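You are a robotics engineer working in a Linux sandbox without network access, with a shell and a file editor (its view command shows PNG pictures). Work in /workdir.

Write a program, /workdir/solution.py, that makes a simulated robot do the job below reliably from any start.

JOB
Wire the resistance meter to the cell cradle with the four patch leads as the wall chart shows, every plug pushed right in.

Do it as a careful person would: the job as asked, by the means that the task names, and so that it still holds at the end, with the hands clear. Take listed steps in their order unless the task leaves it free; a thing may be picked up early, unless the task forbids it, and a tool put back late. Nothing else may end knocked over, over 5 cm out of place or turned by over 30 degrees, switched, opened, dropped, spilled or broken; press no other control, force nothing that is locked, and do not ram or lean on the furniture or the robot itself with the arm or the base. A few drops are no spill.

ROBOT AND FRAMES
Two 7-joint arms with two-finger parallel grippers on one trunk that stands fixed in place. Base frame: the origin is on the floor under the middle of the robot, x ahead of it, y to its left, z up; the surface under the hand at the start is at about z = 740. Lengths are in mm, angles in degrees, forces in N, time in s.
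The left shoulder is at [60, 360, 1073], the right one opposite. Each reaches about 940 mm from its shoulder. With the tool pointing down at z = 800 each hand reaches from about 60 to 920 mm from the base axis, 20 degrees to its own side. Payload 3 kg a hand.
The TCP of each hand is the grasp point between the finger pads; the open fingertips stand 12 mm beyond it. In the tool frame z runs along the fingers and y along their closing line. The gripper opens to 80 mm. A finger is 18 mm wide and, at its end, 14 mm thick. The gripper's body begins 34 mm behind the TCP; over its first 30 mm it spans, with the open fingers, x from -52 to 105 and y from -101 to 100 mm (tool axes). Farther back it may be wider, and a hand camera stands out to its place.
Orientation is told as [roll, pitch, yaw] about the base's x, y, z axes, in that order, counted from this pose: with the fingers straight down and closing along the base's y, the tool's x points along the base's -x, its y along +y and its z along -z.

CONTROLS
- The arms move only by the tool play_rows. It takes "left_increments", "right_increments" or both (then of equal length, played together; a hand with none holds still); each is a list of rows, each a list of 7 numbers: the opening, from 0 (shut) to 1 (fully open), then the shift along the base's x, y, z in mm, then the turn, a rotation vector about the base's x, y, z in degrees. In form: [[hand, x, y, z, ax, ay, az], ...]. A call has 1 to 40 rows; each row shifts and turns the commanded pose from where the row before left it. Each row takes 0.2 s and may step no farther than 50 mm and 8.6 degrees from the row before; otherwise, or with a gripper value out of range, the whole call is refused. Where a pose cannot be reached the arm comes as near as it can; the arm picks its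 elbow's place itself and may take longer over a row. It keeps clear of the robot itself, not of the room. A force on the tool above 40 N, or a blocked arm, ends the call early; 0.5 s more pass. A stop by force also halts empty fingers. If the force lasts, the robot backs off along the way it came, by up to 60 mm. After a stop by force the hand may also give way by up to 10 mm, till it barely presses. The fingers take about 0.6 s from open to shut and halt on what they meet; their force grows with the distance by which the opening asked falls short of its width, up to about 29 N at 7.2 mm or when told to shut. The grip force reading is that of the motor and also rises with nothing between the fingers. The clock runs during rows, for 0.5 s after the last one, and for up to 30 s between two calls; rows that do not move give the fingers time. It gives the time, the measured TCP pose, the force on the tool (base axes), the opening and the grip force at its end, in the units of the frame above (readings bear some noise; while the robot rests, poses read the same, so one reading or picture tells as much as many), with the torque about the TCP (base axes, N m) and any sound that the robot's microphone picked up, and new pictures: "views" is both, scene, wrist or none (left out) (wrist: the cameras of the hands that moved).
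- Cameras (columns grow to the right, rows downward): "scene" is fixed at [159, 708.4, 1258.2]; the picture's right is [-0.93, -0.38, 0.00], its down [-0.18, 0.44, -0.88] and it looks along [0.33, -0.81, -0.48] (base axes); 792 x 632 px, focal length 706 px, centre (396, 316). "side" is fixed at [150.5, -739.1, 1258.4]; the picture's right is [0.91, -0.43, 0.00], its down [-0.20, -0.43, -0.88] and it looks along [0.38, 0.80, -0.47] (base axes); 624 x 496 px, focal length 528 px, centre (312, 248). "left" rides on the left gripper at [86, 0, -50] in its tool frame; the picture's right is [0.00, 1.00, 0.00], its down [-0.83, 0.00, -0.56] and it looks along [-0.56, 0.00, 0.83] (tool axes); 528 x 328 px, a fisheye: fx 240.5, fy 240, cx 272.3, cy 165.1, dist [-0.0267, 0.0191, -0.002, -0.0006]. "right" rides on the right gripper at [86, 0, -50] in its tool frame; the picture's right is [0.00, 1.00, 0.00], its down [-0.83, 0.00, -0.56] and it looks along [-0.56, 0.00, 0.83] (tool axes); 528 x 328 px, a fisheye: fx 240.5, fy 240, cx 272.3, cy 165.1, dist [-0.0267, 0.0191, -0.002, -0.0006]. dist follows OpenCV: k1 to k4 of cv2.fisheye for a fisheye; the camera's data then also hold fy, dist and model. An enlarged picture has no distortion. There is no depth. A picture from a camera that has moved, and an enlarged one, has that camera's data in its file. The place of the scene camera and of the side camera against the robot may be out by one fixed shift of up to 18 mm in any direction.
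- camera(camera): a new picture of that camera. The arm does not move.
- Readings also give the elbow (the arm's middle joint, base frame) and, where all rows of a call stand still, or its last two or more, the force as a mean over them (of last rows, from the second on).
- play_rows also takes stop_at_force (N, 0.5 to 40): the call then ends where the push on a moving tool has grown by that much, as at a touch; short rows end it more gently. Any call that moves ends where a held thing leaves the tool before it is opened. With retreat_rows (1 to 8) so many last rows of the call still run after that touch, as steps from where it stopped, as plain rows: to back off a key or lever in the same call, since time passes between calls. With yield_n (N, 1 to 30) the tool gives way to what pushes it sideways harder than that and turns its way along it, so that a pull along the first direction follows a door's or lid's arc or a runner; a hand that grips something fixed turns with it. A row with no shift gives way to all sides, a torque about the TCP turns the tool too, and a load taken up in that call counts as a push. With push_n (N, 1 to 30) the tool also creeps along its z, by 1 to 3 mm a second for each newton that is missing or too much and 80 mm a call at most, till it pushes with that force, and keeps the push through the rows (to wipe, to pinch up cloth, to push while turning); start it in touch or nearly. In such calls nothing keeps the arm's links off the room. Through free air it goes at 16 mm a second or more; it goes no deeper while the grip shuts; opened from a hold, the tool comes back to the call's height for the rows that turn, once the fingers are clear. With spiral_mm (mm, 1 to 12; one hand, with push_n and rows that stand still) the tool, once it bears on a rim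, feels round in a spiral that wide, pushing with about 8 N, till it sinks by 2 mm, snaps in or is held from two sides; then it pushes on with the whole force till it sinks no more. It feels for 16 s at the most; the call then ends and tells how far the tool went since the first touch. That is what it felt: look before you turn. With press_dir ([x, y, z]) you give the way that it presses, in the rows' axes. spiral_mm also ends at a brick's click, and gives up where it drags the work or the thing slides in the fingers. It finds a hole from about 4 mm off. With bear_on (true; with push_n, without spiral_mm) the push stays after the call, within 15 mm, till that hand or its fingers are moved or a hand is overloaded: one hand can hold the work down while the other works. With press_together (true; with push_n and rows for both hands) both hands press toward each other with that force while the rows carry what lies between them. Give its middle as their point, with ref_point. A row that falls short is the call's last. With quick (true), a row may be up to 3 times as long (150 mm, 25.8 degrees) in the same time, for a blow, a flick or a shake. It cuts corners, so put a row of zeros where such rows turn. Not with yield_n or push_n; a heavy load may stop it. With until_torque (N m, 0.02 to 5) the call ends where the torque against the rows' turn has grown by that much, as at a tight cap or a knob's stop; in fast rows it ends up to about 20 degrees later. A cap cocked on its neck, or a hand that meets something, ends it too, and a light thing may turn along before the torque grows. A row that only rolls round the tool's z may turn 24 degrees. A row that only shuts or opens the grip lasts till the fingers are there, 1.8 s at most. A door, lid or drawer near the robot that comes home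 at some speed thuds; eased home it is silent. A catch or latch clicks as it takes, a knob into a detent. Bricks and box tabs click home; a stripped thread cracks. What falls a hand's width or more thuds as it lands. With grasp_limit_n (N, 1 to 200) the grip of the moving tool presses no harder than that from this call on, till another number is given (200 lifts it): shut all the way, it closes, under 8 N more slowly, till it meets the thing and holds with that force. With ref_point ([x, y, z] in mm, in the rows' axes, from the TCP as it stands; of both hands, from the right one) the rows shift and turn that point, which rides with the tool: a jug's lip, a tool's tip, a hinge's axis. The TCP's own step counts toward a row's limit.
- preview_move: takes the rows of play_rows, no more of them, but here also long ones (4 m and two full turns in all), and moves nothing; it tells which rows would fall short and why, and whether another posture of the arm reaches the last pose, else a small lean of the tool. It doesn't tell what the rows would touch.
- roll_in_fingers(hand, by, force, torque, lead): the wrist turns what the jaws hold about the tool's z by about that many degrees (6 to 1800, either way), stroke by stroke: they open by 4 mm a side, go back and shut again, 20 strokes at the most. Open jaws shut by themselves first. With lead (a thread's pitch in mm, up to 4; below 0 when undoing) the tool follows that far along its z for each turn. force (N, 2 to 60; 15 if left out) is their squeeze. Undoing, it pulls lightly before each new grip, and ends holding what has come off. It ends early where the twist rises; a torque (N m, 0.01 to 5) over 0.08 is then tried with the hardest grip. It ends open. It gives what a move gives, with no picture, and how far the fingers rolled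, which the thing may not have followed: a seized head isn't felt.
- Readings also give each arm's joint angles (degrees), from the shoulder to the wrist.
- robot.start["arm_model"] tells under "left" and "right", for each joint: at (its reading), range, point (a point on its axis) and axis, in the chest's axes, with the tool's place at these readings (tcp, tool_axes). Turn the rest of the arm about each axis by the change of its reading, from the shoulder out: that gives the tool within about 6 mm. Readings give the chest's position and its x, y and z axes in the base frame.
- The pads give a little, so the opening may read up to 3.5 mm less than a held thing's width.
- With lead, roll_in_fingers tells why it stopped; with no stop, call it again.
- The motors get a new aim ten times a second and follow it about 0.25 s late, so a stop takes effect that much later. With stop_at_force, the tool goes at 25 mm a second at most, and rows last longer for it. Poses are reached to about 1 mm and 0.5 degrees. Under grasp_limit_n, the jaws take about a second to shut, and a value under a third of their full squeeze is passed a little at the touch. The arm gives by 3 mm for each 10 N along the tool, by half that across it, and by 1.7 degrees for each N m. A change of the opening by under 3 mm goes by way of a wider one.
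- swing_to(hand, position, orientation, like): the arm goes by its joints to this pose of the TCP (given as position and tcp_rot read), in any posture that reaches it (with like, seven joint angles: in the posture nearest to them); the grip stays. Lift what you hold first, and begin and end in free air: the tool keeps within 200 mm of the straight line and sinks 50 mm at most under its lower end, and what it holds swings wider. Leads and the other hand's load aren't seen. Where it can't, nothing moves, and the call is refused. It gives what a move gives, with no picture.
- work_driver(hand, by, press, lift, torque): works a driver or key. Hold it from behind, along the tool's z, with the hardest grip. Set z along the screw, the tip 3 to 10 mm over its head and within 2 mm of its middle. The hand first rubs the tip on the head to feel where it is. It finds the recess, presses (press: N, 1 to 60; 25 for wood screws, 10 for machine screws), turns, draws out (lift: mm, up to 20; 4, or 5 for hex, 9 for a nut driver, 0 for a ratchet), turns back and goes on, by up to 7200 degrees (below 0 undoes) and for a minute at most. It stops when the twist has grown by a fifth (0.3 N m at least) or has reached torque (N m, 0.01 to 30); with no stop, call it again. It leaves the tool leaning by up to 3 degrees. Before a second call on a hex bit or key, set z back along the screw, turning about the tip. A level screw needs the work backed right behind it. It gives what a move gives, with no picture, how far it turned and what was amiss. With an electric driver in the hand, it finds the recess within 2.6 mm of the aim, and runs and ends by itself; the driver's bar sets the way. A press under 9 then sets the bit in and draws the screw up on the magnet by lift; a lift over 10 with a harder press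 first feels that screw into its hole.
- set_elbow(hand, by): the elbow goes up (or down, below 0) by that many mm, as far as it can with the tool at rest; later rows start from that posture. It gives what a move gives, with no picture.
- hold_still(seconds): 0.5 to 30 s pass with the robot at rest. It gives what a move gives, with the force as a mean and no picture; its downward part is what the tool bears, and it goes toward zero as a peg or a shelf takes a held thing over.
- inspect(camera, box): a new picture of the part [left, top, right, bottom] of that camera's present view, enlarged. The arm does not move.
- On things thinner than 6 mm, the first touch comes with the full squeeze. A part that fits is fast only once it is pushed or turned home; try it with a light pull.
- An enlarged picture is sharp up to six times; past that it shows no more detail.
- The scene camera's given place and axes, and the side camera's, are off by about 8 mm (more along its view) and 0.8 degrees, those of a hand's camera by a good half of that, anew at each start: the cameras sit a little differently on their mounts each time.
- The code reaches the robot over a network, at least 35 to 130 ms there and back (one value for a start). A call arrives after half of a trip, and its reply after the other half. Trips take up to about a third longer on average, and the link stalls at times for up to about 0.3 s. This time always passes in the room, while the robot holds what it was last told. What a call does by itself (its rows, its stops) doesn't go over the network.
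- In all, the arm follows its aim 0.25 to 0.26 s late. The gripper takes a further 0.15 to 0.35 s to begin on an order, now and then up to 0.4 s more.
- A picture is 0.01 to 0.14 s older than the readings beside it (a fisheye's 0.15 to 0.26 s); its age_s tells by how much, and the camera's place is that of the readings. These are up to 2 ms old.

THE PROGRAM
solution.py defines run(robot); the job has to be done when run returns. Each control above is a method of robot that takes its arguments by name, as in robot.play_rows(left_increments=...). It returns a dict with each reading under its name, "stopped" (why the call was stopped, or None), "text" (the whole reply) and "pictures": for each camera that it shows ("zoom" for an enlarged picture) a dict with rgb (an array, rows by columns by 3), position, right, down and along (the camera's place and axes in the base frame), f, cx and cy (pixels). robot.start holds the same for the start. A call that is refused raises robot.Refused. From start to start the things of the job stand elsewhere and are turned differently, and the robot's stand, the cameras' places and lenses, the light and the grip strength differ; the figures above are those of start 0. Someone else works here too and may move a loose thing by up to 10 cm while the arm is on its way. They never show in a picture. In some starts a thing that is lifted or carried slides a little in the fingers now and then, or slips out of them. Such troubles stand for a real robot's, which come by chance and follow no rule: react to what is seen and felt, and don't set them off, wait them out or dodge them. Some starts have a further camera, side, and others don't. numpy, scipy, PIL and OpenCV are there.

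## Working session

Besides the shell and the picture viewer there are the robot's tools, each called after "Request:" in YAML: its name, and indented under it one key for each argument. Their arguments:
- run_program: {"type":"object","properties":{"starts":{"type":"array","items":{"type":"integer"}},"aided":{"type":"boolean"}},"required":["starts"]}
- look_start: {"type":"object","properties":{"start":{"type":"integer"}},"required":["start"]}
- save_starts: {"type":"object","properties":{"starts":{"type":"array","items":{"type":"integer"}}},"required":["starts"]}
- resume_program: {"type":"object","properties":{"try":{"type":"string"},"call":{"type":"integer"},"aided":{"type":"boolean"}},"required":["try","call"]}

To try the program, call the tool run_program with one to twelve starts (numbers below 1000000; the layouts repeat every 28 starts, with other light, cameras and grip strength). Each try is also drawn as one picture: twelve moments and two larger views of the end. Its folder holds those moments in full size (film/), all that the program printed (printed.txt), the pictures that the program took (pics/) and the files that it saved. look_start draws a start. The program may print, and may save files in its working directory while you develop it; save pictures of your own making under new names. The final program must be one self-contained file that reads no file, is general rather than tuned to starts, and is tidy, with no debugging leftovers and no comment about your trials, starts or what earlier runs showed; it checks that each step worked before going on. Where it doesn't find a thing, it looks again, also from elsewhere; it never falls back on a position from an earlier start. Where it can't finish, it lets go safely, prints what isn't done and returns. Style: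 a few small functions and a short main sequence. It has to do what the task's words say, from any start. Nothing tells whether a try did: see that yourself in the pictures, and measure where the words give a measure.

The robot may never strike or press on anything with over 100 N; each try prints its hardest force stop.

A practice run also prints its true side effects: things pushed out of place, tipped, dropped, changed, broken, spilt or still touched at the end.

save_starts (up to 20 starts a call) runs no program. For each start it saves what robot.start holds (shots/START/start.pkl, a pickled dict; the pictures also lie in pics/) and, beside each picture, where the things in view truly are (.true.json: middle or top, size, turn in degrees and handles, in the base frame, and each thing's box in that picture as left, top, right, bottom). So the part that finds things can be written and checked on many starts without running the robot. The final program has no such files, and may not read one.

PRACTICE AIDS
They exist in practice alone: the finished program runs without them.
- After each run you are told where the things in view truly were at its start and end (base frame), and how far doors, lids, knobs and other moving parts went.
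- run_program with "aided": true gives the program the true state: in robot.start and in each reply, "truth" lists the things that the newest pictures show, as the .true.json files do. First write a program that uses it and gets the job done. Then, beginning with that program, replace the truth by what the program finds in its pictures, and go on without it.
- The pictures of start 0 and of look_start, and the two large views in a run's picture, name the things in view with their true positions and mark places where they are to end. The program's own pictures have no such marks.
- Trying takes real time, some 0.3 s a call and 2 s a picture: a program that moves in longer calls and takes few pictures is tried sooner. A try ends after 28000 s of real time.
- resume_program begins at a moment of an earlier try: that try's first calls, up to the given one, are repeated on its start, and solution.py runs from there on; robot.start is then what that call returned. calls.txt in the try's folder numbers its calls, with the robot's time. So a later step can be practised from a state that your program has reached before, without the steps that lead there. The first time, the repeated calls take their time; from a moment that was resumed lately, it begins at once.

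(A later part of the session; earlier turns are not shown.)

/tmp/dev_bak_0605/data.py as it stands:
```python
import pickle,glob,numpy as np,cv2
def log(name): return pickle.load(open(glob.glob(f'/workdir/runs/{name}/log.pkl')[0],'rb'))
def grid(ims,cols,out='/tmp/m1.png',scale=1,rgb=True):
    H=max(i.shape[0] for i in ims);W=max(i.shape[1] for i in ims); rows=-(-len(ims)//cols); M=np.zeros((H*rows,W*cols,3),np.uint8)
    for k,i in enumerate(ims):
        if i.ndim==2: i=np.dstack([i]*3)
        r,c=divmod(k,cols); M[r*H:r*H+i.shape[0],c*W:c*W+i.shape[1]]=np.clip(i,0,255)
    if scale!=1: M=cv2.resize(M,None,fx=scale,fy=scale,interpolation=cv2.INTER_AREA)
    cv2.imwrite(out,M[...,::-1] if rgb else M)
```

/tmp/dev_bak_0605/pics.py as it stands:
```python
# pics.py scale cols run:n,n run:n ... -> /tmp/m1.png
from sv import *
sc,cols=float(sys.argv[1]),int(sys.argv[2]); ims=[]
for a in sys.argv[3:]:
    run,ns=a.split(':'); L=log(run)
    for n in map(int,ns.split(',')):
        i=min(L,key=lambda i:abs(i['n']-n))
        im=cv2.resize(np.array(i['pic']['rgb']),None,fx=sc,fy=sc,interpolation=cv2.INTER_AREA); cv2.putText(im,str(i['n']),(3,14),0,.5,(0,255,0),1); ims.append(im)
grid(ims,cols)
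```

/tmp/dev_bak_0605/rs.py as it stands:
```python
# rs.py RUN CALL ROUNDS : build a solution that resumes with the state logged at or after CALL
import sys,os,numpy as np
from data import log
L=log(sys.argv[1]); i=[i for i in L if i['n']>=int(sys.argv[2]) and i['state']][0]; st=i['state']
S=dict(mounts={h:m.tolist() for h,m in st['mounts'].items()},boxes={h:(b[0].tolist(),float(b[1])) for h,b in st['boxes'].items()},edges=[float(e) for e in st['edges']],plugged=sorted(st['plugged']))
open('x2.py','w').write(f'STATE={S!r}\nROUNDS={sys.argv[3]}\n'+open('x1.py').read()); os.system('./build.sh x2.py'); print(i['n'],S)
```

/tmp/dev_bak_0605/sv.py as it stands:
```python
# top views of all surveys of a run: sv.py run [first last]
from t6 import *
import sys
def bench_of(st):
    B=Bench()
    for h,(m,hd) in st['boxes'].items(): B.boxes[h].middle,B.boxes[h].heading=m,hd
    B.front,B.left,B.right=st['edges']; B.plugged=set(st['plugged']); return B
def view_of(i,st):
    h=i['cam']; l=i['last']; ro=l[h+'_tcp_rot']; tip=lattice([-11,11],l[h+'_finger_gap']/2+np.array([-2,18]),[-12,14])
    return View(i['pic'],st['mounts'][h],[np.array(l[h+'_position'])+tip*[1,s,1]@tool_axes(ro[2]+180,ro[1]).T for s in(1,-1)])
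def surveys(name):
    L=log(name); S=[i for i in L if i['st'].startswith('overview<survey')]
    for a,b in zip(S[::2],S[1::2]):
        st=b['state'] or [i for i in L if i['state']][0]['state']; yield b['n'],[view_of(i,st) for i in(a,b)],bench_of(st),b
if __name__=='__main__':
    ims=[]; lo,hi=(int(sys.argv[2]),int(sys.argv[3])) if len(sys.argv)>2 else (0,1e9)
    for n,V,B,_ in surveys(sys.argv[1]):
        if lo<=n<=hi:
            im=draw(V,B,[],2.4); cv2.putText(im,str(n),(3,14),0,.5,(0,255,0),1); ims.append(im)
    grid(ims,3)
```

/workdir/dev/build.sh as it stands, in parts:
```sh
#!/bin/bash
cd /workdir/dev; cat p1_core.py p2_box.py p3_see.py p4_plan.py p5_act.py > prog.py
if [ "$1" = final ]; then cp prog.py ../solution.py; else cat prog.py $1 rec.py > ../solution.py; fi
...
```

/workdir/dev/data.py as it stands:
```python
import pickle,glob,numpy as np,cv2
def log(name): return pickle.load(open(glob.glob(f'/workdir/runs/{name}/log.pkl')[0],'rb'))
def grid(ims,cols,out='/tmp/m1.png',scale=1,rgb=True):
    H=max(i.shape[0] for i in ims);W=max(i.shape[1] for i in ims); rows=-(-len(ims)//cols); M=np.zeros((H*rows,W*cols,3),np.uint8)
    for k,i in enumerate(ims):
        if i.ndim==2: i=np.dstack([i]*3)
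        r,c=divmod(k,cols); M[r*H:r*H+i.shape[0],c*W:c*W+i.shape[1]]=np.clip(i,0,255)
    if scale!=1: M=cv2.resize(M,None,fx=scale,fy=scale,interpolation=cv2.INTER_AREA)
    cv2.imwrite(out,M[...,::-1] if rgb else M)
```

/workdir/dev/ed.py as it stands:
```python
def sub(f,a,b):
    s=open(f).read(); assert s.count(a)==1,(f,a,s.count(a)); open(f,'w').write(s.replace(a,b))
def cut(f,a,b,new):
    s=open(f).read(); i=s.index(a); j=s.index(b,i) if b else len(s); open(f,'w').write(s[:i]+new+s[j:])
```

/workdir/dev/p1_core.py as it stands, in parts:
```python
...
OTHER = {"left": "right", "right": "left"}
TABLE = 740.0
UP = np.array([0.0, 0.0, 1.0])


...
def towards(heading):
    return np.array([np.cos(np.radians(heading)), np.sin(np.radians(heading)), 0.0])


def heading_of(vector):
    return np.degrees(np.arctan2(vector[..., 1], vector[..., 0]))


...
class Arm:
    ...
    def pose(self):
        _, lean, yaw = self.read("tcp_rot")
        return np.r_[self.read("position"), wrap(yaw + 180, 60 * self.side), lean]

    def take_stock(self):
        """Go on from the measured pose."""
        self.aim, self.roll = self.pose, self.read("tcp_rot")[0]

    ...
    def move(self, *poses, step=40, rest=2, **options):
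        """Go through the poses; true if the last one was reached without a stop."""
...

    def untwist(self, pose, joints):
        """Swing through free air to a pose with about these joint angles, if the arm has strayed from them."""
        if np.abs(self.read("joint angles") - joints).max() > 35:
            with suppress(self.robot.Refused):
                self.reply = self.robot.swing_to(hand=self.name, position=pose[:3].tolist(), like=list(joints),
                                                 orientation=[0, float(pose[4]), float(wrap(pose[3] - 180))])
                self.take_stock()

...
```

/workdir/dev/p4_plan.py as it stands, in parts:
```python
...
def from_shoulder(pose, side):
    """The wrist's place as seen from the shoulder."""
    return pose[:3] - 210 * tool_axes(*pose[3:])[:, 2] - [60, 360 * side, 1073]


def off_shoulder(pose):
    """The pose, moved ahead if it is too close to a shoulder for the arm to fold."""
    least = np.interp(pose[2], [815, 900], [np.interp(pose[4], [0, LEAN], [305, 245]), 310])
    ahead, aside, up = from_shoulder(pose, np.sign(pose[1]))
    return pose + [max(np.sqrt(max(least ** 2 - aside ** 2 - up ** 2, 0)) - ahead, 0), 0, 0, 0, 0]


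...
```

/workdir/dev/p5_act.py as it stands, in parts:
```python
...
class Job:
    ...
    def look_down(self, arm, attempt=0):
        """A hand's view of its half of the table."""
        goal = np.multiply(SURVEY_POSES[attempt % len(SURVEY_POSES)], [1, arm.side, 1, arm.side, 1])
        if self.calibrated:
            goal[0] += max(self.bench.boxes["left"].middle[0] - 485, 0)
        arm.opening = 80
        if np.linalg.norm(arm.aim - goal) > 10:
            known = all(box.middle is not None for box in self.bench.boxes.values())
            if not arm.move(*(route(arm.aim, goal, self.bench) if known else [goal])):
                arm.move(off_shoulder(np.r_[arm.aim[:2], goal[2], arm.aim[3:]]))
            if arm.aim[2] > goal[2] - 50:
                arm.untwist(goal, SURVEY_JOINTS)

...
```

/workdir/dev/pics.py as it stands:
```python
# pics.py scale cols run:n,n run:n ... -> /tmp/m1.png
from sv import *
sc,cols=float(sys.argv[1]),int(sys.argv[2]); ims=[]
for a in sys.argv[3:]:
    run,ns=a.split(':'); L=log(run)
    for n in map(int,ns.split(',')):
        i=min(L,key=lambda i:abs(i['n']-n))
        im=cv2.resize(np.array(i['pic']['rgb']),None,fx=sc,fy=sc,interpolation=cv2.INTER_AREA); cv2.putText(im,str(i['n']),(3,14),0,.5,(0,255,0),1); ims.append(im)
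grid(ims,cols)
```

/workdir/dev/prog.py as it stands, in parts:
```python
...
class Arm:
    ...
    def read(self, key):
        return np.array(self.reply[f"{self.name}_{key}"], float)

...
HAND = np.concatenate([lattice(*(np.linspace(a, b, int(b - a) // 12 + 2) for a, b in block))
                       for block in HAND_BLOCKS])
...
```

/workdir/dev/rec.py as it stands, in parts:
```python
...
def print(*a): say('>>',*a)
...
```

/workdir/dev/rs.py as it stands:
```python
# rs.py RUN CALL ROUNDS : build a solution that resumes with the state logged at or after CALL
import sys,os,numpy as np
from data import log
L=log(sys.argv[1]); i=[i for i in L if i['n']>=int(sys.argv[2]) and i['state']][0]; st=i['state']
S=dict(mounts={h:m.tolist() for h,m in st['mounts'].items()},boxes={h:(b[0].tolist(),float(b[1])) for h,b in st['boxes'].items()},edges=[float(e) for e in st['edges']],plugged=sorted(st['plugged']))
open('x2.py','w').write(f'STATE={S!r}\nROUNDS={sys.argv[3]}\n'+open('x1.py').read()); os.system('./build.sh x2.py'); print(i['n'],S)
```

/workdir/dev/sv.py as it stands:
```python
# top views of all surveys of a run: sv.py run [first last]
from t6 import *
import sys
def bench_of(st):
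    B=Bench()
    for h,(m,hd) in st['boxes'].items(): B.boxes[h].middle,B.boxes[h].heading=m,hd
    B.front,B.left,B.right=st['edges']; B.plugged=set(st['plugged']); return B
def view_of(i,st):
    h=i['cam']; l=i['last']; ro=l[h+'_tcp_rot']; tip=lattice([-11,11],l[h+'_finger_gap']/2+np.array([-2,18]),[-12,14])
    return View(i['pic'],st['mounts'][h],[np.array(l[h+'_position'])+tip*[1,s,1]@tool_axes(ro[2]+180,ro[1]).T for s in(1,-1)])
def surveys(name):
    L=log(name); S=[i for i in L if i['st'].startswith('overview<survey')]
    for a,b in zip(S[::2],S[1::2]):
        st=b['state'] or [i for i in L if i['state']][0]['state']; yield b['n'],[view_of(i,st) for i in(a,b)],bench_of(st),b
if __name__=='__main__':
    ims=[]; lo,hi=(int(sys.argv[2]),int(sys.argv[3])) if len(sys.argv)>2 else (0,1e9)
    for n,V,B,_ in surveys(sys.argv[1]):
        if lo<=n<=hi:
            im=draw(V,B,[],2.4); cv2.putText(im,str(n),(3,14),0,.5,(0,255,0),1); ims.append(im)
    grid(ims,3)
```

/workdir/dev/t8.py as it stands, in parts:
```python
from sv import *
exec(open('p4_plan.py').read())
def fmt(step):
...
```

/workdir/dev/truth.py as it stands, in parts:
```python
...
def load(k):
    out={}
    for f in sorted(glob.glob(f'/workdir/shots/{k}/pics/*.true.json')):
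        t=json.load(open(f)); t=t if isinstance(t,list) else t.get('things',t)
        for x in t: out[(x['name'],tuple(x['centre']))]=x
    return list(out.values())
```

```bash
cd /workdir/dev; cat > /tmp/k.py <<'E'
import pickle,glob,numpy as np
from scipy.spatial.transform import Rotation as R
import prog
s=pickle.load(open(sorted(glob.glob('/workdir/shots/*/start.pkl'))[0],'rb')); m=s['arm_model']['right']
def fk(q):
    Rm=np.eye(3); t=np.zeros(3)
    for a,p,d in zip(m['axis'],m['point'],np.array(q)-m['at']):
        r=R.from_rotvec(np.array(a)*d,degrees=True).as_matrix(); p=np.array(p)
        t=t+Rm@(p-r@p); Rm=Rm@r
    return Rm@m['tcp']+t+[0,0,1073], Rm@np.array(m['tool_axes']).T
for a in ([-31,31,72,141,135,-33,-208],[-22,29,67,145,129,-33,-208],[-25,24,68,155,107,-13,-150]):
  print(a)
  for q in np.linspace(a,[36,-30,-11,163,-20,36,-139],9):
    p,A=fk(q); H=p+prog.HAND@A.T
    print(np.round(p),np.round(A[:,2],2),'minz',H[:,2].min().round(),'maxx below 870',H[H[:,2]<870,0].max(initial=0).round())
E
PYTHONPATH=. python3 /tmp/k.py; grep -h "look_down<" ../runs/02[4-7]_start*/log.txt ../runs/034*/log.txt | awk '{split($4,a,","); z=a[3]+0; if (z<985) print}' | grep -v "\-20[89]\]" | cut -c1-150 | head -20
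```

```text
#287 t701 r [395.6,-233.7,889.5] h0 l4 F[-1,0,-1] g80.0 q[-124,-14,141,134,-165,-33,5] e1360 look_down<overview<survey  
#314 t763 r [402.1,-375.1,976.3] h-26 l17 F[0,0,0] g80.0 q[-62,-18,56,142,-164,-33,8] e1385 look_down<overview<survey  
#291 t698 r [394.7,-225.7,881.0] h0 l3 F[0,0,1] g80.0 q[-128,-16,146,133,-165,-33,6] e1358 look_down<overview<survey  
#239 t490 r [336.5,-177.4,840.1] h-71 l-5 F[0,0,1] g80.1 q[-27,32,69,142,131,-33,-207] e1327 look_down<overview<survey  
#466 t842 r [325.1,-191.8,825.5] h-56 l4 F[0,1,0] g79.9 q[-12,27,59,146,123,-33,-207] e1336 look_down<overview<survey  
#517 t925 r [329.1,-216.3,830.6] h-53 l8 F[-1,0,-1] g80.2 q[-13,24,58,149,122,-33,-210] e1347 look_down<overview<survey  Traceback (most recent call last):
  File "/tmp/k.py", line 3, in <module>
    import prog
  File "/workdir/dev/prog.py", line 11, in <module>
    import cv2
ModuleNotFoundError: No module named 'cv2'
```

```bash
cd /workdir/dev; sed -i 's/\[-25,24,68,155,107,-13,-150\])/[-124,-14,141,134,-165,-33,5],[-12,27,59,146,123,-33,-207])/' /tmp/k.py; PYTHONPATH=.:$PYTHONPATH python3 /tmp/k.py; grep -c ",-33,[-0-9]*\] e" ../runs/02[4-7]_start*/log.txt ../runs/034*/log.txt | grep -v ":0"; grep -h -B3 -A4 "#287 t701 r" ../runs/02[4-7]_start*/log.txt | cut -c1-150
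```

```text
[-31, 31, 72, 141, 135, -33, -208]
[ 344. -173.  855.] [-0.02  0.13 -0.99] minz 842.0 maxx below 870 385.0
[ 406. -192.  843.] [ 0.19  0.1  -0.98] minz 826.0 maxx below 870 445.0
[ 457. -192.  858.] [ 0.33  0.15 -0.93] minz 838.0 maxx below 870 485.0
[ 487. -178.  888.] [ 0.38  0.22 -0.9 ] minz 865.0 maxx below 870 483.0
[ 493. -161.  921.] [ 0.36  0.27 -0.89] minz 898.0 maxx below 870 0.0
[ 480. -151.  951.] [ 0.31  0.27 -0.91] minz 929.0 maxx below 870 0.0
[ 455. -155.  974.] [ 0.26  0.21 -0.94] minz 954.0 maxx below 870 0.0
[ 427. -172.  989.] [ 0.23  0.11 -0.97] minz 972.0 maxx below 870 0.0
[ 403. -201.  998.] [ 0.23 -0.01 -0.97] minz 984.0 maxx below 870 0.0
[-22, 29, 67, 145, 129, -33, -208]
[ 321. -183.  836.] [-0.01  0.02 -1.  ] minz 824.0 maxx below 870 425.0
[ 388. -191.  833.] [ 0.2   0.05 -0.98] minz 816.0 maxx below 870 425.0
[ 440. -183.  853.] [ 0.32  0.13 -0.94] minz 832.0 maxx below 870 466.0
[ 469. -167.  884.] [ 0.36  0.21 -0.91] minz 862.0 maxx below 870 473.0
[ 476. -151.  917.] [ 0.34  0.26 -0.9 ] minz 895.0 maxx below 870 0.0
[ 466. -144.  946.] [ 0.29  0.26 -0.92] minz 925.0 maxx below 870 0.0
[ 446. -150.  970.] [ 0.25  0.21 -0.95] minz 951.0 maxx below 870 0.0
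[ 423. -170.  987.] [ 0.22  0.11 -0.97] minz 970.0 maxx below 870 0.0
[ 403. -201.  998.] [ 0.23 -0.01 -0.97] minz 984.0 maxx below 870 0.0
[-124, -14, 141, 134, -165, -33, 5]
[ 390. -232.  889.] [ 0.05  0.   -1.  ] minz 876.0 maxx below 870 0.0
[ 404. -192.  880.] [ 0.21  0.07 -0.98] minz 865.0 maxx below 870 417.0
[ 434. -165.  892.] [ 0.4   0.07 -0.91] minz 877.0 maxx below 870 0.0
[ 468. -150.  929.] [ 0.59  0.03 -0.81] minz 912.0 maxx below 870 0.0
[ 493. -151.  980.] [ 0.71 -0.05 -0.7 ] minz 962.0 maxx below 870 0.0
[ 501. -166. 1028.] [ 0.75 -0.13 -0.65] minz 1005.0 maxx below 870 0.0
[ 489. -188. 1052.] [ 0.69 -0.18 -0.7 ] minz 1033.0 maxx below 870 0.0
[ 457. -205. 1040.] [ 0.52 -0.15 -0.84] minz 1022.0 maxx below 870 0.0
[ 403. -201.  998.] [ 0.23 -0.01 -0.97] minz 984.0 maxx below 870 0.0
[-12, 27, 59, 146, 123, -33, -207]
[ 329. -191.  825.] [ 0.05 -0.06 -1.  ] minz 813.0 maxx below 870 426.0
[ 395. -189.  833.] [ 0.24  0.02 -0.97] minz 815.0 maxx below 870 429.0
[ 443. -175.  858.] [ 0.35  0.12 -0.93] minz 837.0 maxx below 870 468.0
[ 468. -157.  890.] [ 0.38  0.21 -0.9 ] minz 868.0 maxx below 870 454.0
[ 473. -142.  923.] [ 0.35  0.27 -0.9 ] minz 901.0 maxx below 870 0.0
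[ 462. -137.  951.] [ 0.3   0.27 -0.92] minz 930.0 maxx below 870 0.0
[ 442. -146.  972.] [ 0.25  0.21 -0.95] minz 953.0 maxx below 870 0.0
[ 421. -168.  988.] [ 0.22  0.12 -0.97] minz 971.0 maxx below 870 0.0
[ 403. -201.  998.] [ 0.23 -0.01 -0.97] minz 984.0 maxx below 870 0.0
../runs/026_start29/log.txt:3
../runs/026_start34/log.txt:4
../runs/027_start35/log.txt:2
../runs/027_start47/log.txt:3
../runs/034_start115/log.txt:3
../runs/034_start126/log.txt:3
../runs/034_start129/log.txt:92
#284 t697 r [397.5,-234.7,873.4] h0 l2 F[-1,1,1] g19.9 q[-131,-17,147,132,-164,-32,3] e1357 withdraw<plug_in  
#285 t699 r [396.4,-234.9,877.6] h0 l2 F[0,-1,0] g80.0 q[-130,-16,146,133,-164,-33,3] e1356 withdraw<plug_in  
#286 t700 r [395.6,-235.7,880.4] h0 l2 F[-1,0,0] g80.0 q[-130,-15,146,133,-164,-32,3] e1362 withdraw<plug_in  
#287 t701 r [395.6,-233.7,889.5] h0 l4 F[-1,0,-1] g80.0 q[-124,-14,141,134,-165,-33,5] e1360 look_down<overview<survey  
#288 t704 l [403.4,201.4,999.9] h0 l14 F[0,-1,0] g79.6 q[38,-30,-13,163,-22,36,-137] e1385 look_down<overview<survey  
#289 pic left overview<survey
#290 pic right overview<survey
>> outs {('right', 'red'): np.float64(0.0), ('right', 'black'): np.float64(0.0), ('left', 'black'): np.float64(-5.5), ('left', 'blue'): np.float64(0.5
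```

```bash
cd /workdir/dev; cat >> /tmp/k.py <<'E'
print('----')
import re
qs=set()
for f in glob.glob('/workdir/runs/0[23]*/log.txt'):
    for l in open(f):
        mm=re.search(r'q\[([-\d,]+)\] e',l)
        if mm and ' r [' in l:
            q=tuple(map(int,mm.group(1).split(',')))
            if q[5]<=-32: qs.add(tuple(np.round(np.array(q)/8).astype(int)*8))
print(len(qs))
for g in ([36,-30,-11,163,-20,36,-139],[25,-38,-12,163,-25,42,-129],[-42,-15,4,162,-23,16,-136],[0,-45,0,160,0,45,-150],[-20,-40,4,160,-10,45,-150]):
    out=[]
    for a in sorted(qs):
        w=[]
        for q in np.linspace(a,g,25):
            p,A=fk(q); H=p+prog.HAND@A.T
            w.append((H[H[:,2]<862,0].max(initial=0),H[:,2].min()))
        w=np.array(w); out.append((int(w[0,0]),int(w[:,0].max()),int(w[:,1].min())))
    print(g,np.round(fk(g)[0]),np.round(fk(g)[1][:,2],2),np.round(fk(g)[1][:,0],2),out)
E
PYTHONPATH=.:$PYTHONPATH python3 /tmp/k.py | sed -n '/----/,$p'
```

```text
----
40
[36, -30, -11, 163, -20, 36, -139] [ 403. -201.  998.] [ 0.23 -0.01 -0.97] [0.97 0.   0.23] [(0, 0, 876), (385, 426, 846), (383, 432, 846), (483, 500, 799), (517, 517, 769), (485, 504, 786), (495, 510, 798), (498, 513, 798), (491, 491, 753), (495, 495, 764), (492, 492, 764), (496, 501, 828), (499, 507, 779), (501, 514, 793), (496, 496, 771), (483, 501, 785), (382, 421, 807), (427, 451, 794), (430, 433, 765), (442, 456, 801), (424, 434, 818), (0, 0, 944), (384, 490, 814), (360, 489, 811), (329, 465, 824), (437, 495, 801), (357, 471, 814), (419, 483, 822), (421, 472, 804), (390, 452, 835), (377, 451, 832), (369, 455, 813), (409, 476, 801), (395, 462, 822), (372, 457, 821), (398, 455, 804), (410, 460, 796), (398, 455, 794), (446, 446, 786), (512, 512, 778)]
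[25, -38, -12, 163, -25, 42, -129] [ 422. -287. 1036.] [ 0.29 -0.09 -0.95] [ 0.9  -0.32  0.3 ] [(0, 0, 871), (385, 450, 841), (383, 449, 842), (483, 510, 799), (517, 517, 769), (485, 509, 786), (495, 513, 798), (498, 516, 798), (491, 491, 753), (495, 495, 764), (492, 497, 764), (496, 503, 828), (499, 510, 779), (501, 524, 793), (496, 500, 771), (483, 504, 785), (382, 430, 807), (427, 459, 794), (430, 439, 765), (442, 459, 801), (424, 441, 818), (0, 0, 944), (384, 493, 817), (360, 497, 814), (329, 467, 827), (437, 499, 803), (357, 475, 817), (419, 479, 822), (421, 476, 804), (390, 452, 836), (377, 449, 832), (369, 455, 814), (409, 481, 803), (395, 461, 822), (372, 460, 821), (398, 460, 804), (410, 463, 796), (398, 460, 794), (446, 453, 786), (512, 512, 778)]
[-42, -15, 4, 162, -23, 16, -136] [ 395. -612.  949.] [ 0.17 -0.29 -0.94] [ 0.46 -0.82  0.33] [(0, 0, 882), (385, 425, 853), (383, 430, 853), (483, 524, 799), (517, 527, 769), (485, 525, 786), (495, 524, 798), (498, 526, 798), (491, 509, 753), (495, 520, 764), (492, 522, 764), (496, 510, 828), (499, 523, 779), (501, 538, 793), (496, 514, 771), (483, 515, 785), (382, 450, 807), (427, 477, 794), (430, 462, 765), (442, 474, 801), (424, 451, 818), (0, 0, 934), (384, 538, 814), (360, 534, 811), (329, 531, 824), (437, 540, 801), (357, 538, 814), (419, 516, 822), (421, 512, 804), (390, 499, 835), (377, 498, 831), (369, 508, 813), (409, 540, 801), (395, 509, 822), (372, 511, 820), (398, 512, 804), (410, 518, 796), (398, 516, 794), (446, 521, 786), (512, 549, 778)]
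[0, -45, 0, 160, 0, 45, -150] [ 431. -360. 1103.] [ 0.34  0.   -0.94] [ 0.81 -0.5   0.3 ] [(0, 0, 866), (385, 476, 836), (383, 483, 837), (483, 521, 799), (517, 526, 769), (485, 518, 786), (495, 522, 798), (498, 524, 798), (491, 511, 753), (495, 508, 764), (492, 510, 764), (496, 515, 828), (499, 524, 779), (501, 533, 793), (496, 512, 771), (483, 511, 785), (382, 445, 807), (427, 473, 794), (430, 461, 765), (442, 469, 801), (424, 450, 818), (0, 0, 944), (384, 486, 821), (360, 489, 819), (329, 461, 833), (437, 499, 806), (357, 471, 821), (419, 478, 822), (421, 466, 804), (390, 441, 836), (377, 444, 834), (369, 453, 816), (409, 484, 806), (395, 459, 822), (372, 450, 821), (398, 452, 804), (410, 463, 796), (398, 457, 794), (446, 468, 786), (512, 521, 778)]
[-20, -40, 4, 160, -10, 45, -150] [ 413. -483. 1072.] [ 0.2  -0.23 -0.95] [ 0.73 -0.61  0.31] [(0, 0, 868), (385, 488, 838), (383, 488, 839), (483, 524, 799), (517, 525, 769), (485, 524, 786), (495, 530, 798), (498, 532, 798), (491, 514, 753), (495, 522, 764), (492, 517, 764), (496, 517, 828), (499, 528, 779), (501, 535, 793), (496, 513, 771), (483, 519, 785), (382, 454, 807), (427, 483, 794), (430, 471, 765), (442, 477, 801), (424, 452, 818), (0, 0, 944), (384, 502, 820), (360, 500, 819), (329, 481, 832), (437, 508, 805), (357, 490, 820), (419, 484, 822), (421, 482, 804), (390, 457, 836), (377, 452, 834), (369, 467, 815), (409, 495, 805), (395, 467, 822), (372, 466, 821), (398, 472, 804), (410, 476, 796), (398, 478, 794), (446, 482, 786), (512, 533, 778)]
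```

```bash
cd /workdir/dev; cat > /tmp/e.py <<'E'
from ed import *
f='p5_act.py'
sub(f,'''                arm.move(off_shoulder(np.r_[arm.aim[:2], goal[2], arm.aim[3:]]))
            if arm.aim[2] > goal[2] - 50:
''','''                arm.heave()
            if arm.aim[2] > TABLE + 190:
''')
f='p1_core.py'
sub(f,'''    def untwist(self''','''    def heave(self):
        """Lift the whole arm about its shoulder, which works even with the wrist at the end of its range."""
        shoulder = SHOULDER * [1, self.side, 1] - self.pose[:3]
        row = [self.opening / 80, 0, 0, 0, *(2 * towards(heading_of(shoulder) + 90)).tolist()]
        rows = {f"{self.name}_increments": [row] * 12}
        self.reply = self.robot.play_rows(**rows, ref_point=shoulder.tolist(), stop_at_force=8)
        self.take_stock()

    def untwist(self''')
sub(f,'''TABLE = 740.0
''','''TABLE = 740.0
SHOULDER = np.array([60.0, 360.0, 1073.0])
''')
sub('p4_plan.py',"- [60, 360 * side, 1073]","- SHOULDER * [1, side, 1]")
E
PYTHONPATH=.:$PYTHONPATH python3 /tmp/e.py; python3 rs.py 034_start129 141 0; grep -l "#287 t701 r" ../runs/02*/log.txt
```

```text
141 {'mounts': {'left': [3.320156343133222, 1.594174249595892, -2.389202001376325, -0.29852662857373324, -0.3853387885586975, 0.04670967949449031], 'right': [-2.7509537376985658, 3.5123100507110934, 9.182304411432366, -0.4070264046411719, 0.5547413551998438, -0.18119110247925233]}, 'boxes': {'left': ([485.56142323475643, 118.90753428751957, 785.0], 0.07165064326467077), 'right': ([485.2946459127453, -126.60629964935309, 785.0], 0.042963047609731575)}, 'edges': [251.0, 529.0, -363.84757369424415], 'plugged': [('left', 'black'), ('left', 'yellow'), ('right', 'black'), ('right', 'yellow')]}
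../runs/023_start9/log.txt
../runs/026_start34/log.txt
```

Request:
resume_program:
  try: "034_start129"
  call: 155

```text
start 129: the program ran to its end; ended at 384 s after 6 calls; force stops 0; side effects: none; picture: runs/037_start129/film.png
truly, at the start (base frame, mm): red patch lead middle [421.0, 86.0, 742.0]; red banana plug middle [442.0, 344.0, 746.0], turned -5.0 degrees; red banana plug middle [396.0, -172.0, 746.0], turned -5.0 degrees; yellow patch lead middle [355.0, 120.0, 742.0]; yellow banana plug middle [397.0, 373.0, 746.0], turned -9.0 degrees; yellow banana plug middle [320.0, -133.0, 746.0], turned -1.0 degrees; blue patch lead middle [468.0, -62.0, 743.0]; blue banana plug middle [400.0, 183.0, 746.0], turned 27.0 degrees; blue banana plug middle [499.0, -318.0, 746.0], turned 6.0 degrees; black patch lead middle [309.0, -1.0, 744.0]; black banana plug middle [338.0, 249.0, 746.0], turned -1.0 degrees; black banana plug middle [306.0, -248.0, 746.0], turned 17.0 degrees; blue relay middle [513.0, -393.0, 773.0], turned -90.0 degrees; cell cradle middle [493.0, -127.0, 795.0], turned -90.0 degrees; blue relay middle [463.0, -393.0, 773.0], turned -90.0 degrees; blue relay middle [513.0, -457.0, 773.0], turned -90.0 degrees
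truly, at the end (base frame, mm): red patch lead middle [400.0, 78.0, 744.0]; red banana plug middle [441.0, 331.0, 746.0], turned -7.0 degrees; red banana plug middle [327.0, -170.0, 746.0], turned -13.0 degrees; yellow patch lead middle [375.0, -22.0, 758.0]; yellow banana plug middle [474.0, 138.0, 785.0], turned -90.0 degrees; yellow banana plug middle [475.0, -145.0, 786.0], turned 89.0 degrees; blue patch lead middle [484.0, -64.0, 743.0]; blue banana plug middle [404.0, 175.0, 746.0], turned 19.0 degrees; blue banana plug middle [499.0, -318.0, 746.0], turned -4.0 degrees; black patch lead middle [340.0, -17.0, 762.0]; black banana plug middle [474.0, 66.0, 785.0], turned -90.0 degrees; black banana plug middle [474.0, -73.0, 785.0], turned 90.0 degrees; resistance meter middle [535.0, 120.0, 797.0], turned -90.0 degrees; cell cradle middle [536.0, -127.0, 795.0], turned -90.0 degrees; red blade fuse middle [420.0, -393.0, 765.0], turned -90.0 degrees; orange blade fuse middle [383.0, -393.0, 765.0], turned -90.0 degrees
```

```bash
cd /workdir/dev; cat ../runs/037_start129/log.txt | cut -c1-250
```

```text
#1 t368 r [345.5,-174.9,852.4] h-76 l-8 F[1,0,0] g80.0 q[-31,31,71,141,135,-33,-208] e1329 look_down<overview<survey  
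#2 t376 r [397.0,-141.0,1007.1] h-71 l-15 F[0,1,0] g80.0 q[-72,30,118,141,134,-33,-207] e1365 heave<look_down<overview  
#3 t381 r [405.1,-200.1,999.7] h0 l14 F[-1,0,1] g80.0 q[36,-30,-11,163,-20,35,-139] e1385 untwist<look_down<overview  
#4 t384 l [404.9,199.6,1000.5] h-0 l14 F[0,-1,0] g79.9 q[38,-30,-13,163,-22,36,-138] e1387 look_down<overview<survey  
#5 pic left overview<survey
#6 pic right overview<survey
>> cell 1.5
>> outs {('left', 'black'): np.float64(-1.5), ('right', 'black'): np.float64(-1.5), ('right', 'yellow'): np.float64(0.5), ('left', 'yellow'): np.float64(-0.5)}
```

```bash
cd /workdir/dev; python3 rs.py 026_start34 289 0
```

```text
289 {'mounts': {'left': [-1.026269342700427, -2.3967004431527132, -2.678567234722285, 0.145013524392847, -0.16820638795499845, -0.08390478802264234], 'right': [-0.5376601613927359, -4.280287194873271, -10.162797954951884, -0.25299985826853977, 0.8339252762298732, -0.4738973691887202]}, 'boxes': {'left': ([480.75139192581594, 69.85971418697581, 785.0], 0.7338423576528896), 'right': ([484.675623296979, -180.043761441522, 785.0], 0.6605306531604513)}, 'edges': [251.0, 481.0, -414.9093256877449], 'plugged': [('left', 'black'), ('left', 'blue'), ('left', 'yellow'), ('right', 'black'), ('right', 'blue'), ('right', 'red'), ('right', 'yellow')]}
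```

Request:
resume_program:
  try: "026_start34"
  call: 286
  aided: true

```text
start 34: the program ran to its end; ended at 716 s after 6 calls; force stops 0; side effects: none; picture: runs/038_start34/film.png
truly, at the start (base frame, mm): red patch lead middle [400.0, -72.0, 742.0]; red banana plug middle [398.0, 187.0, 746.0], turned 0.0 degrees; red banana plug middle [399.0, -331.0, 746.0], turned 0.0 degrees; yellow patch lead middle [353.0, 20.0, 743.0]; yellow banana plug middle [384.0, 274.0, 746.0], turned -7.0 degrees; yellow banana plug middle [313.0, -233.0, 746.0], turned -13.0 degrees; blue patch lead middle [496.0, 49.0, 742.0]; blue banana plug middle [539.0, 304.0, 746.0], turned -10.0 degrees; blue banana plug middle [450.0, -207.0, 746.0], turned -10.0 degrees; black patch lead middle [331.0, -59.0, 743.0]; black banana plug middle [335.0, 199.0, 746.0], turned -2.0 degrees; black banana plug middle [321.0, -316.0, 746.0], turned -3.0 degrees; cell cradle middle [535.0, -180.0, 795.0], turned -90.0 degrees; resistance meter middle [535.0, 70.0, 798.0], turned -90.0 degrees; blue relay middle [463.0, -443.0, 773.0], turned -90.0 degrees; blue relay middle [513.0, -443.0, 773.0], turned -90.0 degrees
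truly, at the end (base frame, mm): red patch lead middle [383.0, -64.0, 752.0]; red banana plug middle [397.0, 183.0, 746.0], turned 0.0 degrees; red banana plug middle [474.0, -234.0, 785.0], turned 92.0 degrees; yellow patch lead middle [404.0, -37.0, 765.0]; yellow banana plug middle [471.0, 85.0, 785.0], turned -88.0 degrees; yellow banana plug middle [474.0, -198.0, 785.0], turned 90.0 degrees; blue patch lead middle [347.0, -52.0, 758.0]; blue banana plug middle [471.0, 49.0, 785.0], turned 88.0 degrees; blue banana plug middle [474.0, -162.0, 785.0], turned 90.0 degrees; black patch lead middle [391.0, -74.0, 755.0]; black banana plug middle [473.0, 13.0, 785.0], turned -89.0 degrees; black banana plug middle [474.0, -126.0, 785.0], turned 91.0 degrees; cell cradle middle [535.0, -180.0, 795.0], turned -90.0 degrees; resistance meter middle [533.0, 69.0, 797.0], turned -88.0 degrees; red blade fuse middle [420.0, -443.0, 765.0], turned -90.0 degrees; orange blade fuse middle [383.0, -443.0, 765.0], turned -90.0 degrees
```

```bash
cd /workdir/dev; cat ../runs/038_start34/log.txt | cut -c1-250; awk '/== #136/,/== #182/' ../runs/034_start123/log.txt | cut -c1-190 | grep -v "outs\|cell"; python3 pics.py 0.7 3 034_start123:135,152,181 034_start130:130,134,141,163,183,202
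```

```text
#1 t701 r [395.0,-233.2,889.3] h0 l4 F[0,0,0] g80.1 q[-124,-14,140,134,-165,-33,5] e1362 look_down<overview<survey  
#2 t708 r [434.7,-215.9,1051.4] h-2 l26 F[1,-1,0] g80.1 q[-16,-16,30,134,-163,-33,3] e1398 heave<look_down<overview  
#3 t712 r [405.1,-200.2,999.9] h-0 l14 F[0,0,0] g80.1 q[37,-30,-12,163,-21,36,-138] e1386 untwist<look_down<overview  
#4 t716 l [404.4,200.3,998.3] h0 l14 F[0,0,0] g79.9 q[38,-30,-13,163,-22,36,-137] e1389 look_down<overview<survey  
#5 pic left overview<survey
#6 pic right overview<survey
>> cell 1.7
>> outs {('right', 'blue'): np.float64(1.0), ('right', 'yellow'): np.float64(0.0), ('right', 'red'): np.float64(0.0), ('right', 'black'): np.float64(-5.0), ('left', 'blue'): np.float64(0.5), ('left', 'yellow'): np.float64(-1.0), ('left', 'black'): np
== #136 shift_plug hold(black,left,[493, 218, 757, 86, -15],s=13,o20) [337, 167, 797, 90, -15]..[337, 167, 757, 90, -15]
#137 t331 r [399.5,-611.2,949.1] h-60 l20 F[0,-1,0] g79.7 q[-6,-16,-35,159,-46,21,-120] e1396 work_with<take<shift_plug  
#138 t335 l [492.4,218.2,812.5] h85 l-15 F[0,0,0] g59.9 q[26,16,-7,144,46,23,-118] e1354 travel<take<shift_plug  
#139 t337 l [492.1,218.2,772.1] h85 l-15 F[0,0,0] g20.1 q[24,23,-4,141,54,20,-126] e1330 take<shift_plug  
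#140 t340 l [492.5,217.4,757.6] h85 l-15 F[0,0,0] g20.1 q[23,26,-3,140,56,19,-128] e1322 take<shift_plug  
#141 t342 l [492.4,217.6,757.6] h85 l-15 F[0,0,0] g10.8 q[23,26,-3,140,56,19,-128] e1322 grip<take<shift_plug  
#142 t343 l [492.4,217.6,757.7] h85 l-15 F[0,0,0] g10.7 q[23,26,-3,140,56,19,-128] e1322 grip<take<shift_plug  
#143 t345 l [492.1,215.0,772.1] h85 l-15 F[-1,-2,-2] g10.7 q[24,23,-4,141,54,20,-125] e1330 carry<lay_down<shift_plug  STOP  F changed by as much as was asked; the commanded pose now l
#144 t347 l [492.6,216.0,785.7] h85 l-15 F[0,-3,-1] g10.8 q[25,21,-5,142,51,21,-123] e1339 travel<carry<lay_down  STOP  F changed by as much as was asked; the commanded pose now l
>> the left hand did not get to [337. 167. 797.]
== #144 let_go
#145 t348 l [492.0,217.6,799.8] h85 l-15 F[0,-6,-5] g10.8 q[25,18,-6,143,48,22,-120] e1348 let_go  
#146 t350 l [494.0,221.6,773.9] h86 l-15 F[1,3,1] g10.8 q[23,23,-4,141,52,20,-125] e1333 put_down<let_go  
#147 t352 l [493.3,218.9,760.8] h86 l-15 F[0,1,0] g10.8 q[22,25,-2,140,55,19,-128] e1326 put_down<let_go  STOP  F changed by as much as was asked; the commanded pose now l
#148 t354 l [493.4,218.8,760.9] h86 l-15 F[1,-1,-1] g20.1 q[22,25,-2,140,55,19,-128] e1326 grip<put_down<let_go  
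#149 t355 l [492.6,218.4,810.7] h86 l-15 F[1,0,-1] g20.1 q[25,16,-6,144,46,23,-119] e1355 put_down<let_go  
#150 t359 l [404.4,198.8,1001.3] h0 l14 F[0,0,0] g79.9 q[34,-30,-9,163,-18,35,-140] e1387 look_down<overview<survey  
#151 t362 r [404.8,-201.5,998.4] h0 l14 F[0,0,0] g79.7 q[41,-30,-17,163,-24,36,-136] e1387 look_down<overview<survey  
#152 pic left overview<survey
#153 pic right overview<survey
== #153 unhook meter hold(black,left,[497, 223, 757, 76, -15],s=13,o20) [329, 167, 797, 100, -15]..[329, 167, 757, 100, -15]
#154 t367 r [397.7,-611.5,949.5] h-60 l20 F[0,-1,0] g79.7 q[-5,-17,-36,159,-46,21,-120] e1396 work_with<take<unhook  
#155 t371 l [496.2,222.4,812.4] h76 l-15 F[0,0,0] g59.7 q[25,16,-7,142,42,26,-125] e1354 travel<take<unhook  
#156 t374 l [495.8,222.3,773.5] h76 l-15 F[0,0,0] g20.0 q[24,23,-6,140,50,23,-132] e1330 take<unhook  
#157 t375 l [497.0,222.6,771.9] h76 l-15 F[0,0,0] g20.0 q[24,24,-6,140,50,23,-132] e1331 take<unhook  
#158 t378 l [496.8,223.1,757.4] h76 l-15 F[0,-1,2] g20.0 q[23,26,-4,138,52,22,-134] e1320 take<unhook  
#159 t379 l [496.5,223.2,757.2] h76 l-15 F[0,0,3] g11.2 q[23,26,-4,138,52,22,-134] e1320 grip<take<unhook  
#160 t380 l [496.0,223.0,757.4] h76 l-15 F[0,0,2] g10.8 q[23,26,-4,139,52,22,-134] e1320 grip<take<unhook  
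== #160 touch right meter [449, 20, 849, -90, -8]
#161 t386 r [448.5,20.6,889.8] h-90 l-8 F[0,1,0] g3.5 q[39,14,5,133,10,28,-55] e1359 travel<touch<unhook  
#162 t388 r [447.9,19.0,848.3] h-90 l-8 F[0,0,0] g3.5 q[38,19,6,133,10,23,-56] e1344 travel<touch<unhook  
#163 t391 r [467.2,19.9,849.2] h-90 l-8 F[-1,1,1] g3.4 q[37,21,5,130,10,24,-57] e1341 touch<unhook  STOP  F changed by as much as was asked; the commanded pose now l
#164 t395 r [480.7,19.7,861.9] h-90 l-8 F[-18,-2,1] g0.1 q[36,20,5,127,10,28,-58] e1341 unhook  
#165 t403 l [326.1,223.4,786.5] h76 l-15 F[0,0,0] g10.6 q[24,8,9,164,79,13,-148] e1376 unhook  
#166 t408 r [456.0,19.3,851.9] h-90 l-8 F[0,0,0] g3.9 q[37,19,6,132,9,23,-56] e1342 unhook  
#167 t412 r [399.2,-610.5,947.8] h-60 l20 F[0,0,0] g3.9 q[-9,-16,-32,159,-45,21,-120] e1396 work_with<unhook  
#168 t413 l [329.8,223.6,801.0] h76 l-15 F[0,-1,-1] g10.6 q[24,4,8,166,71,14,-141] e1381 carry<lay_down<unhook  
#169 t416 l [329.6,166.8,798.4] h100 l-15 F[0,0,0] g10.6 q[30,9,15,159,96,6,-131] e1374 travel<carry<lay_down  
#170 t418 l [328.7,167.2,788.8] h100 l-15 F[0,0,0] g10.6 q[30,12,14,157,102,6,-137] e1368 lay_down<unhook  
#171 t419 l [328.2,166.9,773.0] h100 l-15 F[0,0,0] g10.6 q[32,16,12,154,111,6,-147] e1356 put_down<lay_down<unhook  
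#172 t421 l [328.0,166.6,759.3] h100 l-15 F[0,0,0] g10.6 q[34,19,9,152,117,6,-154] e1346 put_down<lay_down<unhook  
#173 t422 l [328.0,166.6,759.4] h100 l-15 F[0,0,0] g19.7 q[34,19,9,152,117,6,-154] e1346 grip<put_down<lay_down  
#174 t424 l [327.6,167.3,808.9] h100 l-15 F[0,-1,0] g19.7 q[30,6,16,162,90,6,-124] e1379 put_down<lay_down<unhook  
#175 t428 l [349.0,67.4,846.8] h0 l34 F[0,0,0] g19.7 q[48,5,-3,154,-97,24,-41] e1378 sight_sockets<find_again  
#176 pic left sight_sockets<find_again
#177 t431 l [376.0,-22.2,832.2] h35 l45 F[0,0,0] g19.7 q[60,23,2,130,-61,55,-34] e1332 sight_sockets<find_again  
#178 pic left sight_sockets<find_again
#179 t436 l [403.9,199.1,1001.6] h0 l14 F[0,0,0] g80.0 q[52,-33,-28,162,-33,40,-129] e1375 look_down<overview<survey  
#180 t440 r [403.7,-198.1,997.9] h-0 l14 F[0,1,0] g79.7 q[40,-30,-16,163,-24,36,-136] e1386 look_down<overview<survey  
#181 pic left overview<survey
#182 pic right overview<survey
== #182 shift_plug hold(black,right,[438, -282, 755, -85, -15],s=5,o60) [336, -265, 795, -80, -15]..[336, -265, 755, -80, -15]
```

```bash
cd /workdir/dev; ls ../runs | tail -4; grep -n "heave\|bottomed" p*_*.py
```

```text
035_start129
036_start129
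037_start129
038_start34
p1_core.py:160:    def heave(self):
p5_act.py:20:        self.bottomed = set()  # the plugs that a further push took no deeper
p5_act.py:48:                arm.heave()
p5_act.py:297:                self.bottomed.add((hand, colour))
p5_act.py:352:            if out > (4.5 if plug in self.bottomed else 2):
```

View /tmp/m1.png

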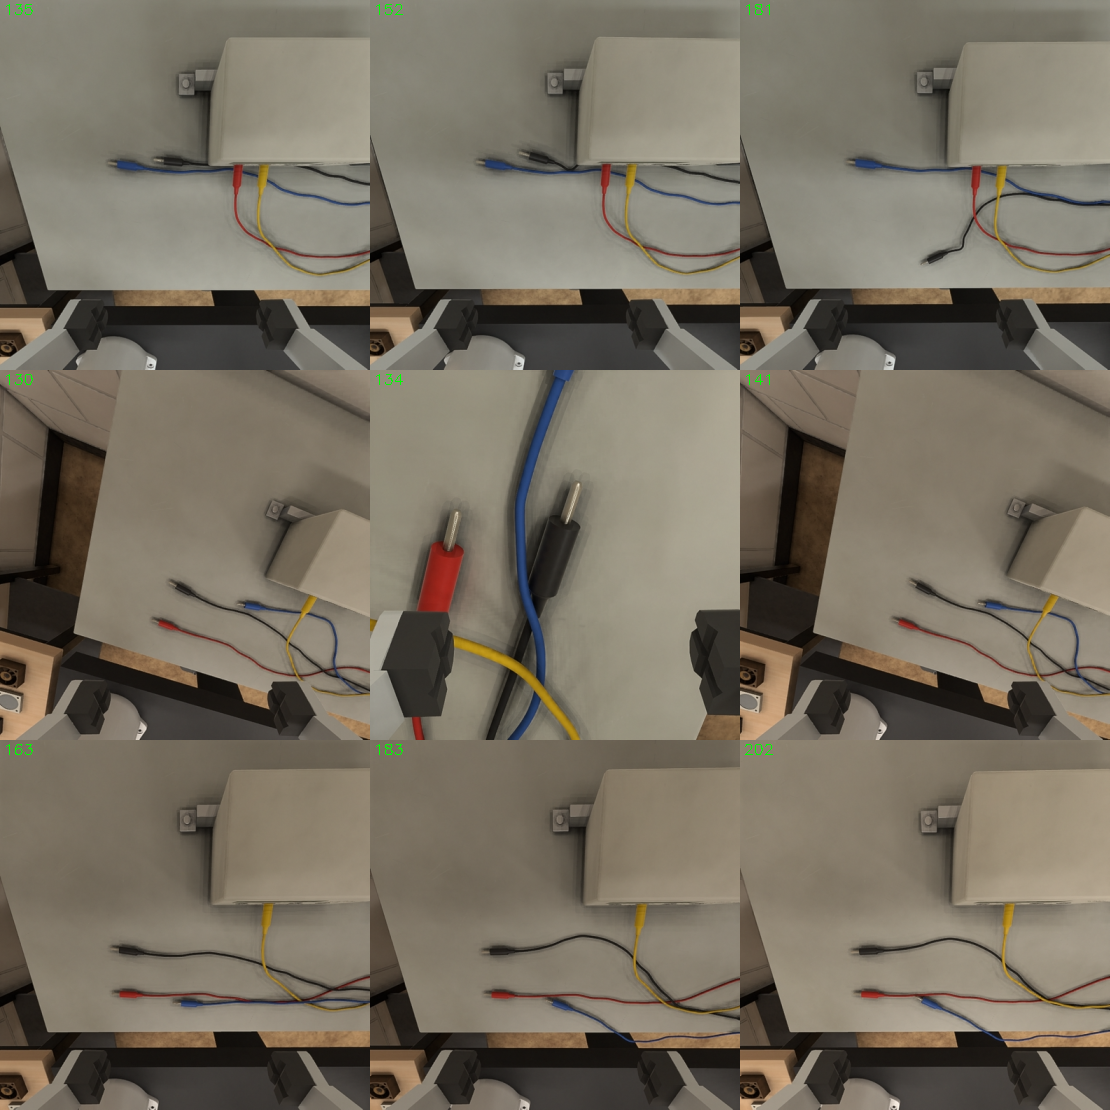

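```bash
cd /workdir/dev; cat > /tmp/d.py <<'E'
import glob,pickle,numpy as np,os
n=0
for f in sorted(glob.glob('/workdir/runs/02[3-7]_start*/log.pkl')):
    try: L=pickle.load(open(f,'rb'))
    except Exception: continue
    L=[i for i in L if i.get('truth')]
    if not L: continue
    n+=1; seen={}; out=[]
    lines=open(os.path.dirname(f)+'/log.txt').read().split('\n')
    first=min([int(l.split()[0][1:]) for l in lines if 'grip<take' in l or 'touch<' in l] or [0])
    for i in L:
        for t in i['truth']:
            nm=t['name']; p=np.array(t.get('middle',t.get('top')),float)
            key=(nm,p[1]>0 if 'plug' in nm else 0)
            if 'meter' in nm or 'cradle' in nm or ('plug' in nm and i['n']<first):
                if key in seen and np.linalg.norm(seen[key]-p)>(12 if 'plug' in nm else 15): out.append((i['n'],nm,seen[key].round().tolist(),p.round().tolist(),'first touch',first))
                seen[key]=p
    out=[o for o in out if not('cradle' in o[1] and o[3][0]>o[2][0] and abs(o[3][1]-o[2][1])<10)]
    if out: print(f.split('/')[3],out[:3])
print(n,'runs')
E
python3 /tmp/d.py | cut -c1-420
```

```text
Traceback (most recent call last):
  File "/tmp/d.py", line 14, in <module>
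    key=(nm,p[1]>0 if 'plug' in nm else 0)
            ~^^^
IndexError: too many indices for array: array is 0-dimensional, but 1 were indexed
```

```bash
cd /workdir/dev; python3 -c "
import pickle
L=pickle.load(open('/workdir/runs/027_start38/log.pkl','rb')); t=L[0]['truth']; print(type(t),str(t)[:900])"
```

```text
<class 'list'> [{'name': 'red patch lead', 'centre': [397.0, 25.0, 742.0], 'corners': [[386.0, 257.0, 746.0], [403.0, -207.0, 746.0], [403.0, -207.0, 746.0], [386.0, 257.0, 746.0]], 'top_z': 746.0}, {'name': 'red banana plug', 'centre': [385.0, 284.0, 746.0], 'size': [12.0, 12.0, 54.0], 'yaw': 2.0, 'tilt': 90, 'foot_top_z': [738.0, 753.0]}, {'name': 'red banana plug', 'centre': [404.0, -234.0, 746.0], 'size': [12.0, 12.0, 54.0], 'yaw': 2.0, 'tilt': 90, 'foot_top_z': [738.0, 753.0]}, {'name': 'yellow patch lead', 'centre': [304.0, 13.0, 742.0], 'corners': [[292.0, 244.0, 746.0], [311.0, -219.0, 746.0], [311.0, -219.0, 746.0], [292.0, 244.0, 746.0]], 'top_z': 746.0}, {'name': 'yellow banana plug', 'centre': [291.0, 271.0, 746.0], 'size': [12.0, 12.0, 54.0], 'yaw': 2.0, 'tilt': 90, 'foot_top_z': [738.0, 753.0]}, {'name': 'yellow banana plug', 'centre': [312.0, -246.0, 746.0], 'size': [12.0, 12.0, 54.0], '
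```

```bash
cd /workdir/dev; sed -i "s/t.get('middle',t.get('top'))/t.get('centre',[0,0,0])/" /tmp/d.py; python3 /tmp/d.py | cut -c1-420
```

```text
024_start2 [(282, 'resistance meter', [535.0, 120.0, 797.0], [485.0, 167.0, 797.0], 'first touch', 25), (282, 'cell cradle', [536.0, -117.0, 795.0], [523.0, -109.0, 795.0], 'first touch', 25), (321, 'cell cradle', [523.0, -109.0, 795.0], [500.0, -99.0, 795.0], 'first touch', 25)]
48 runs
```

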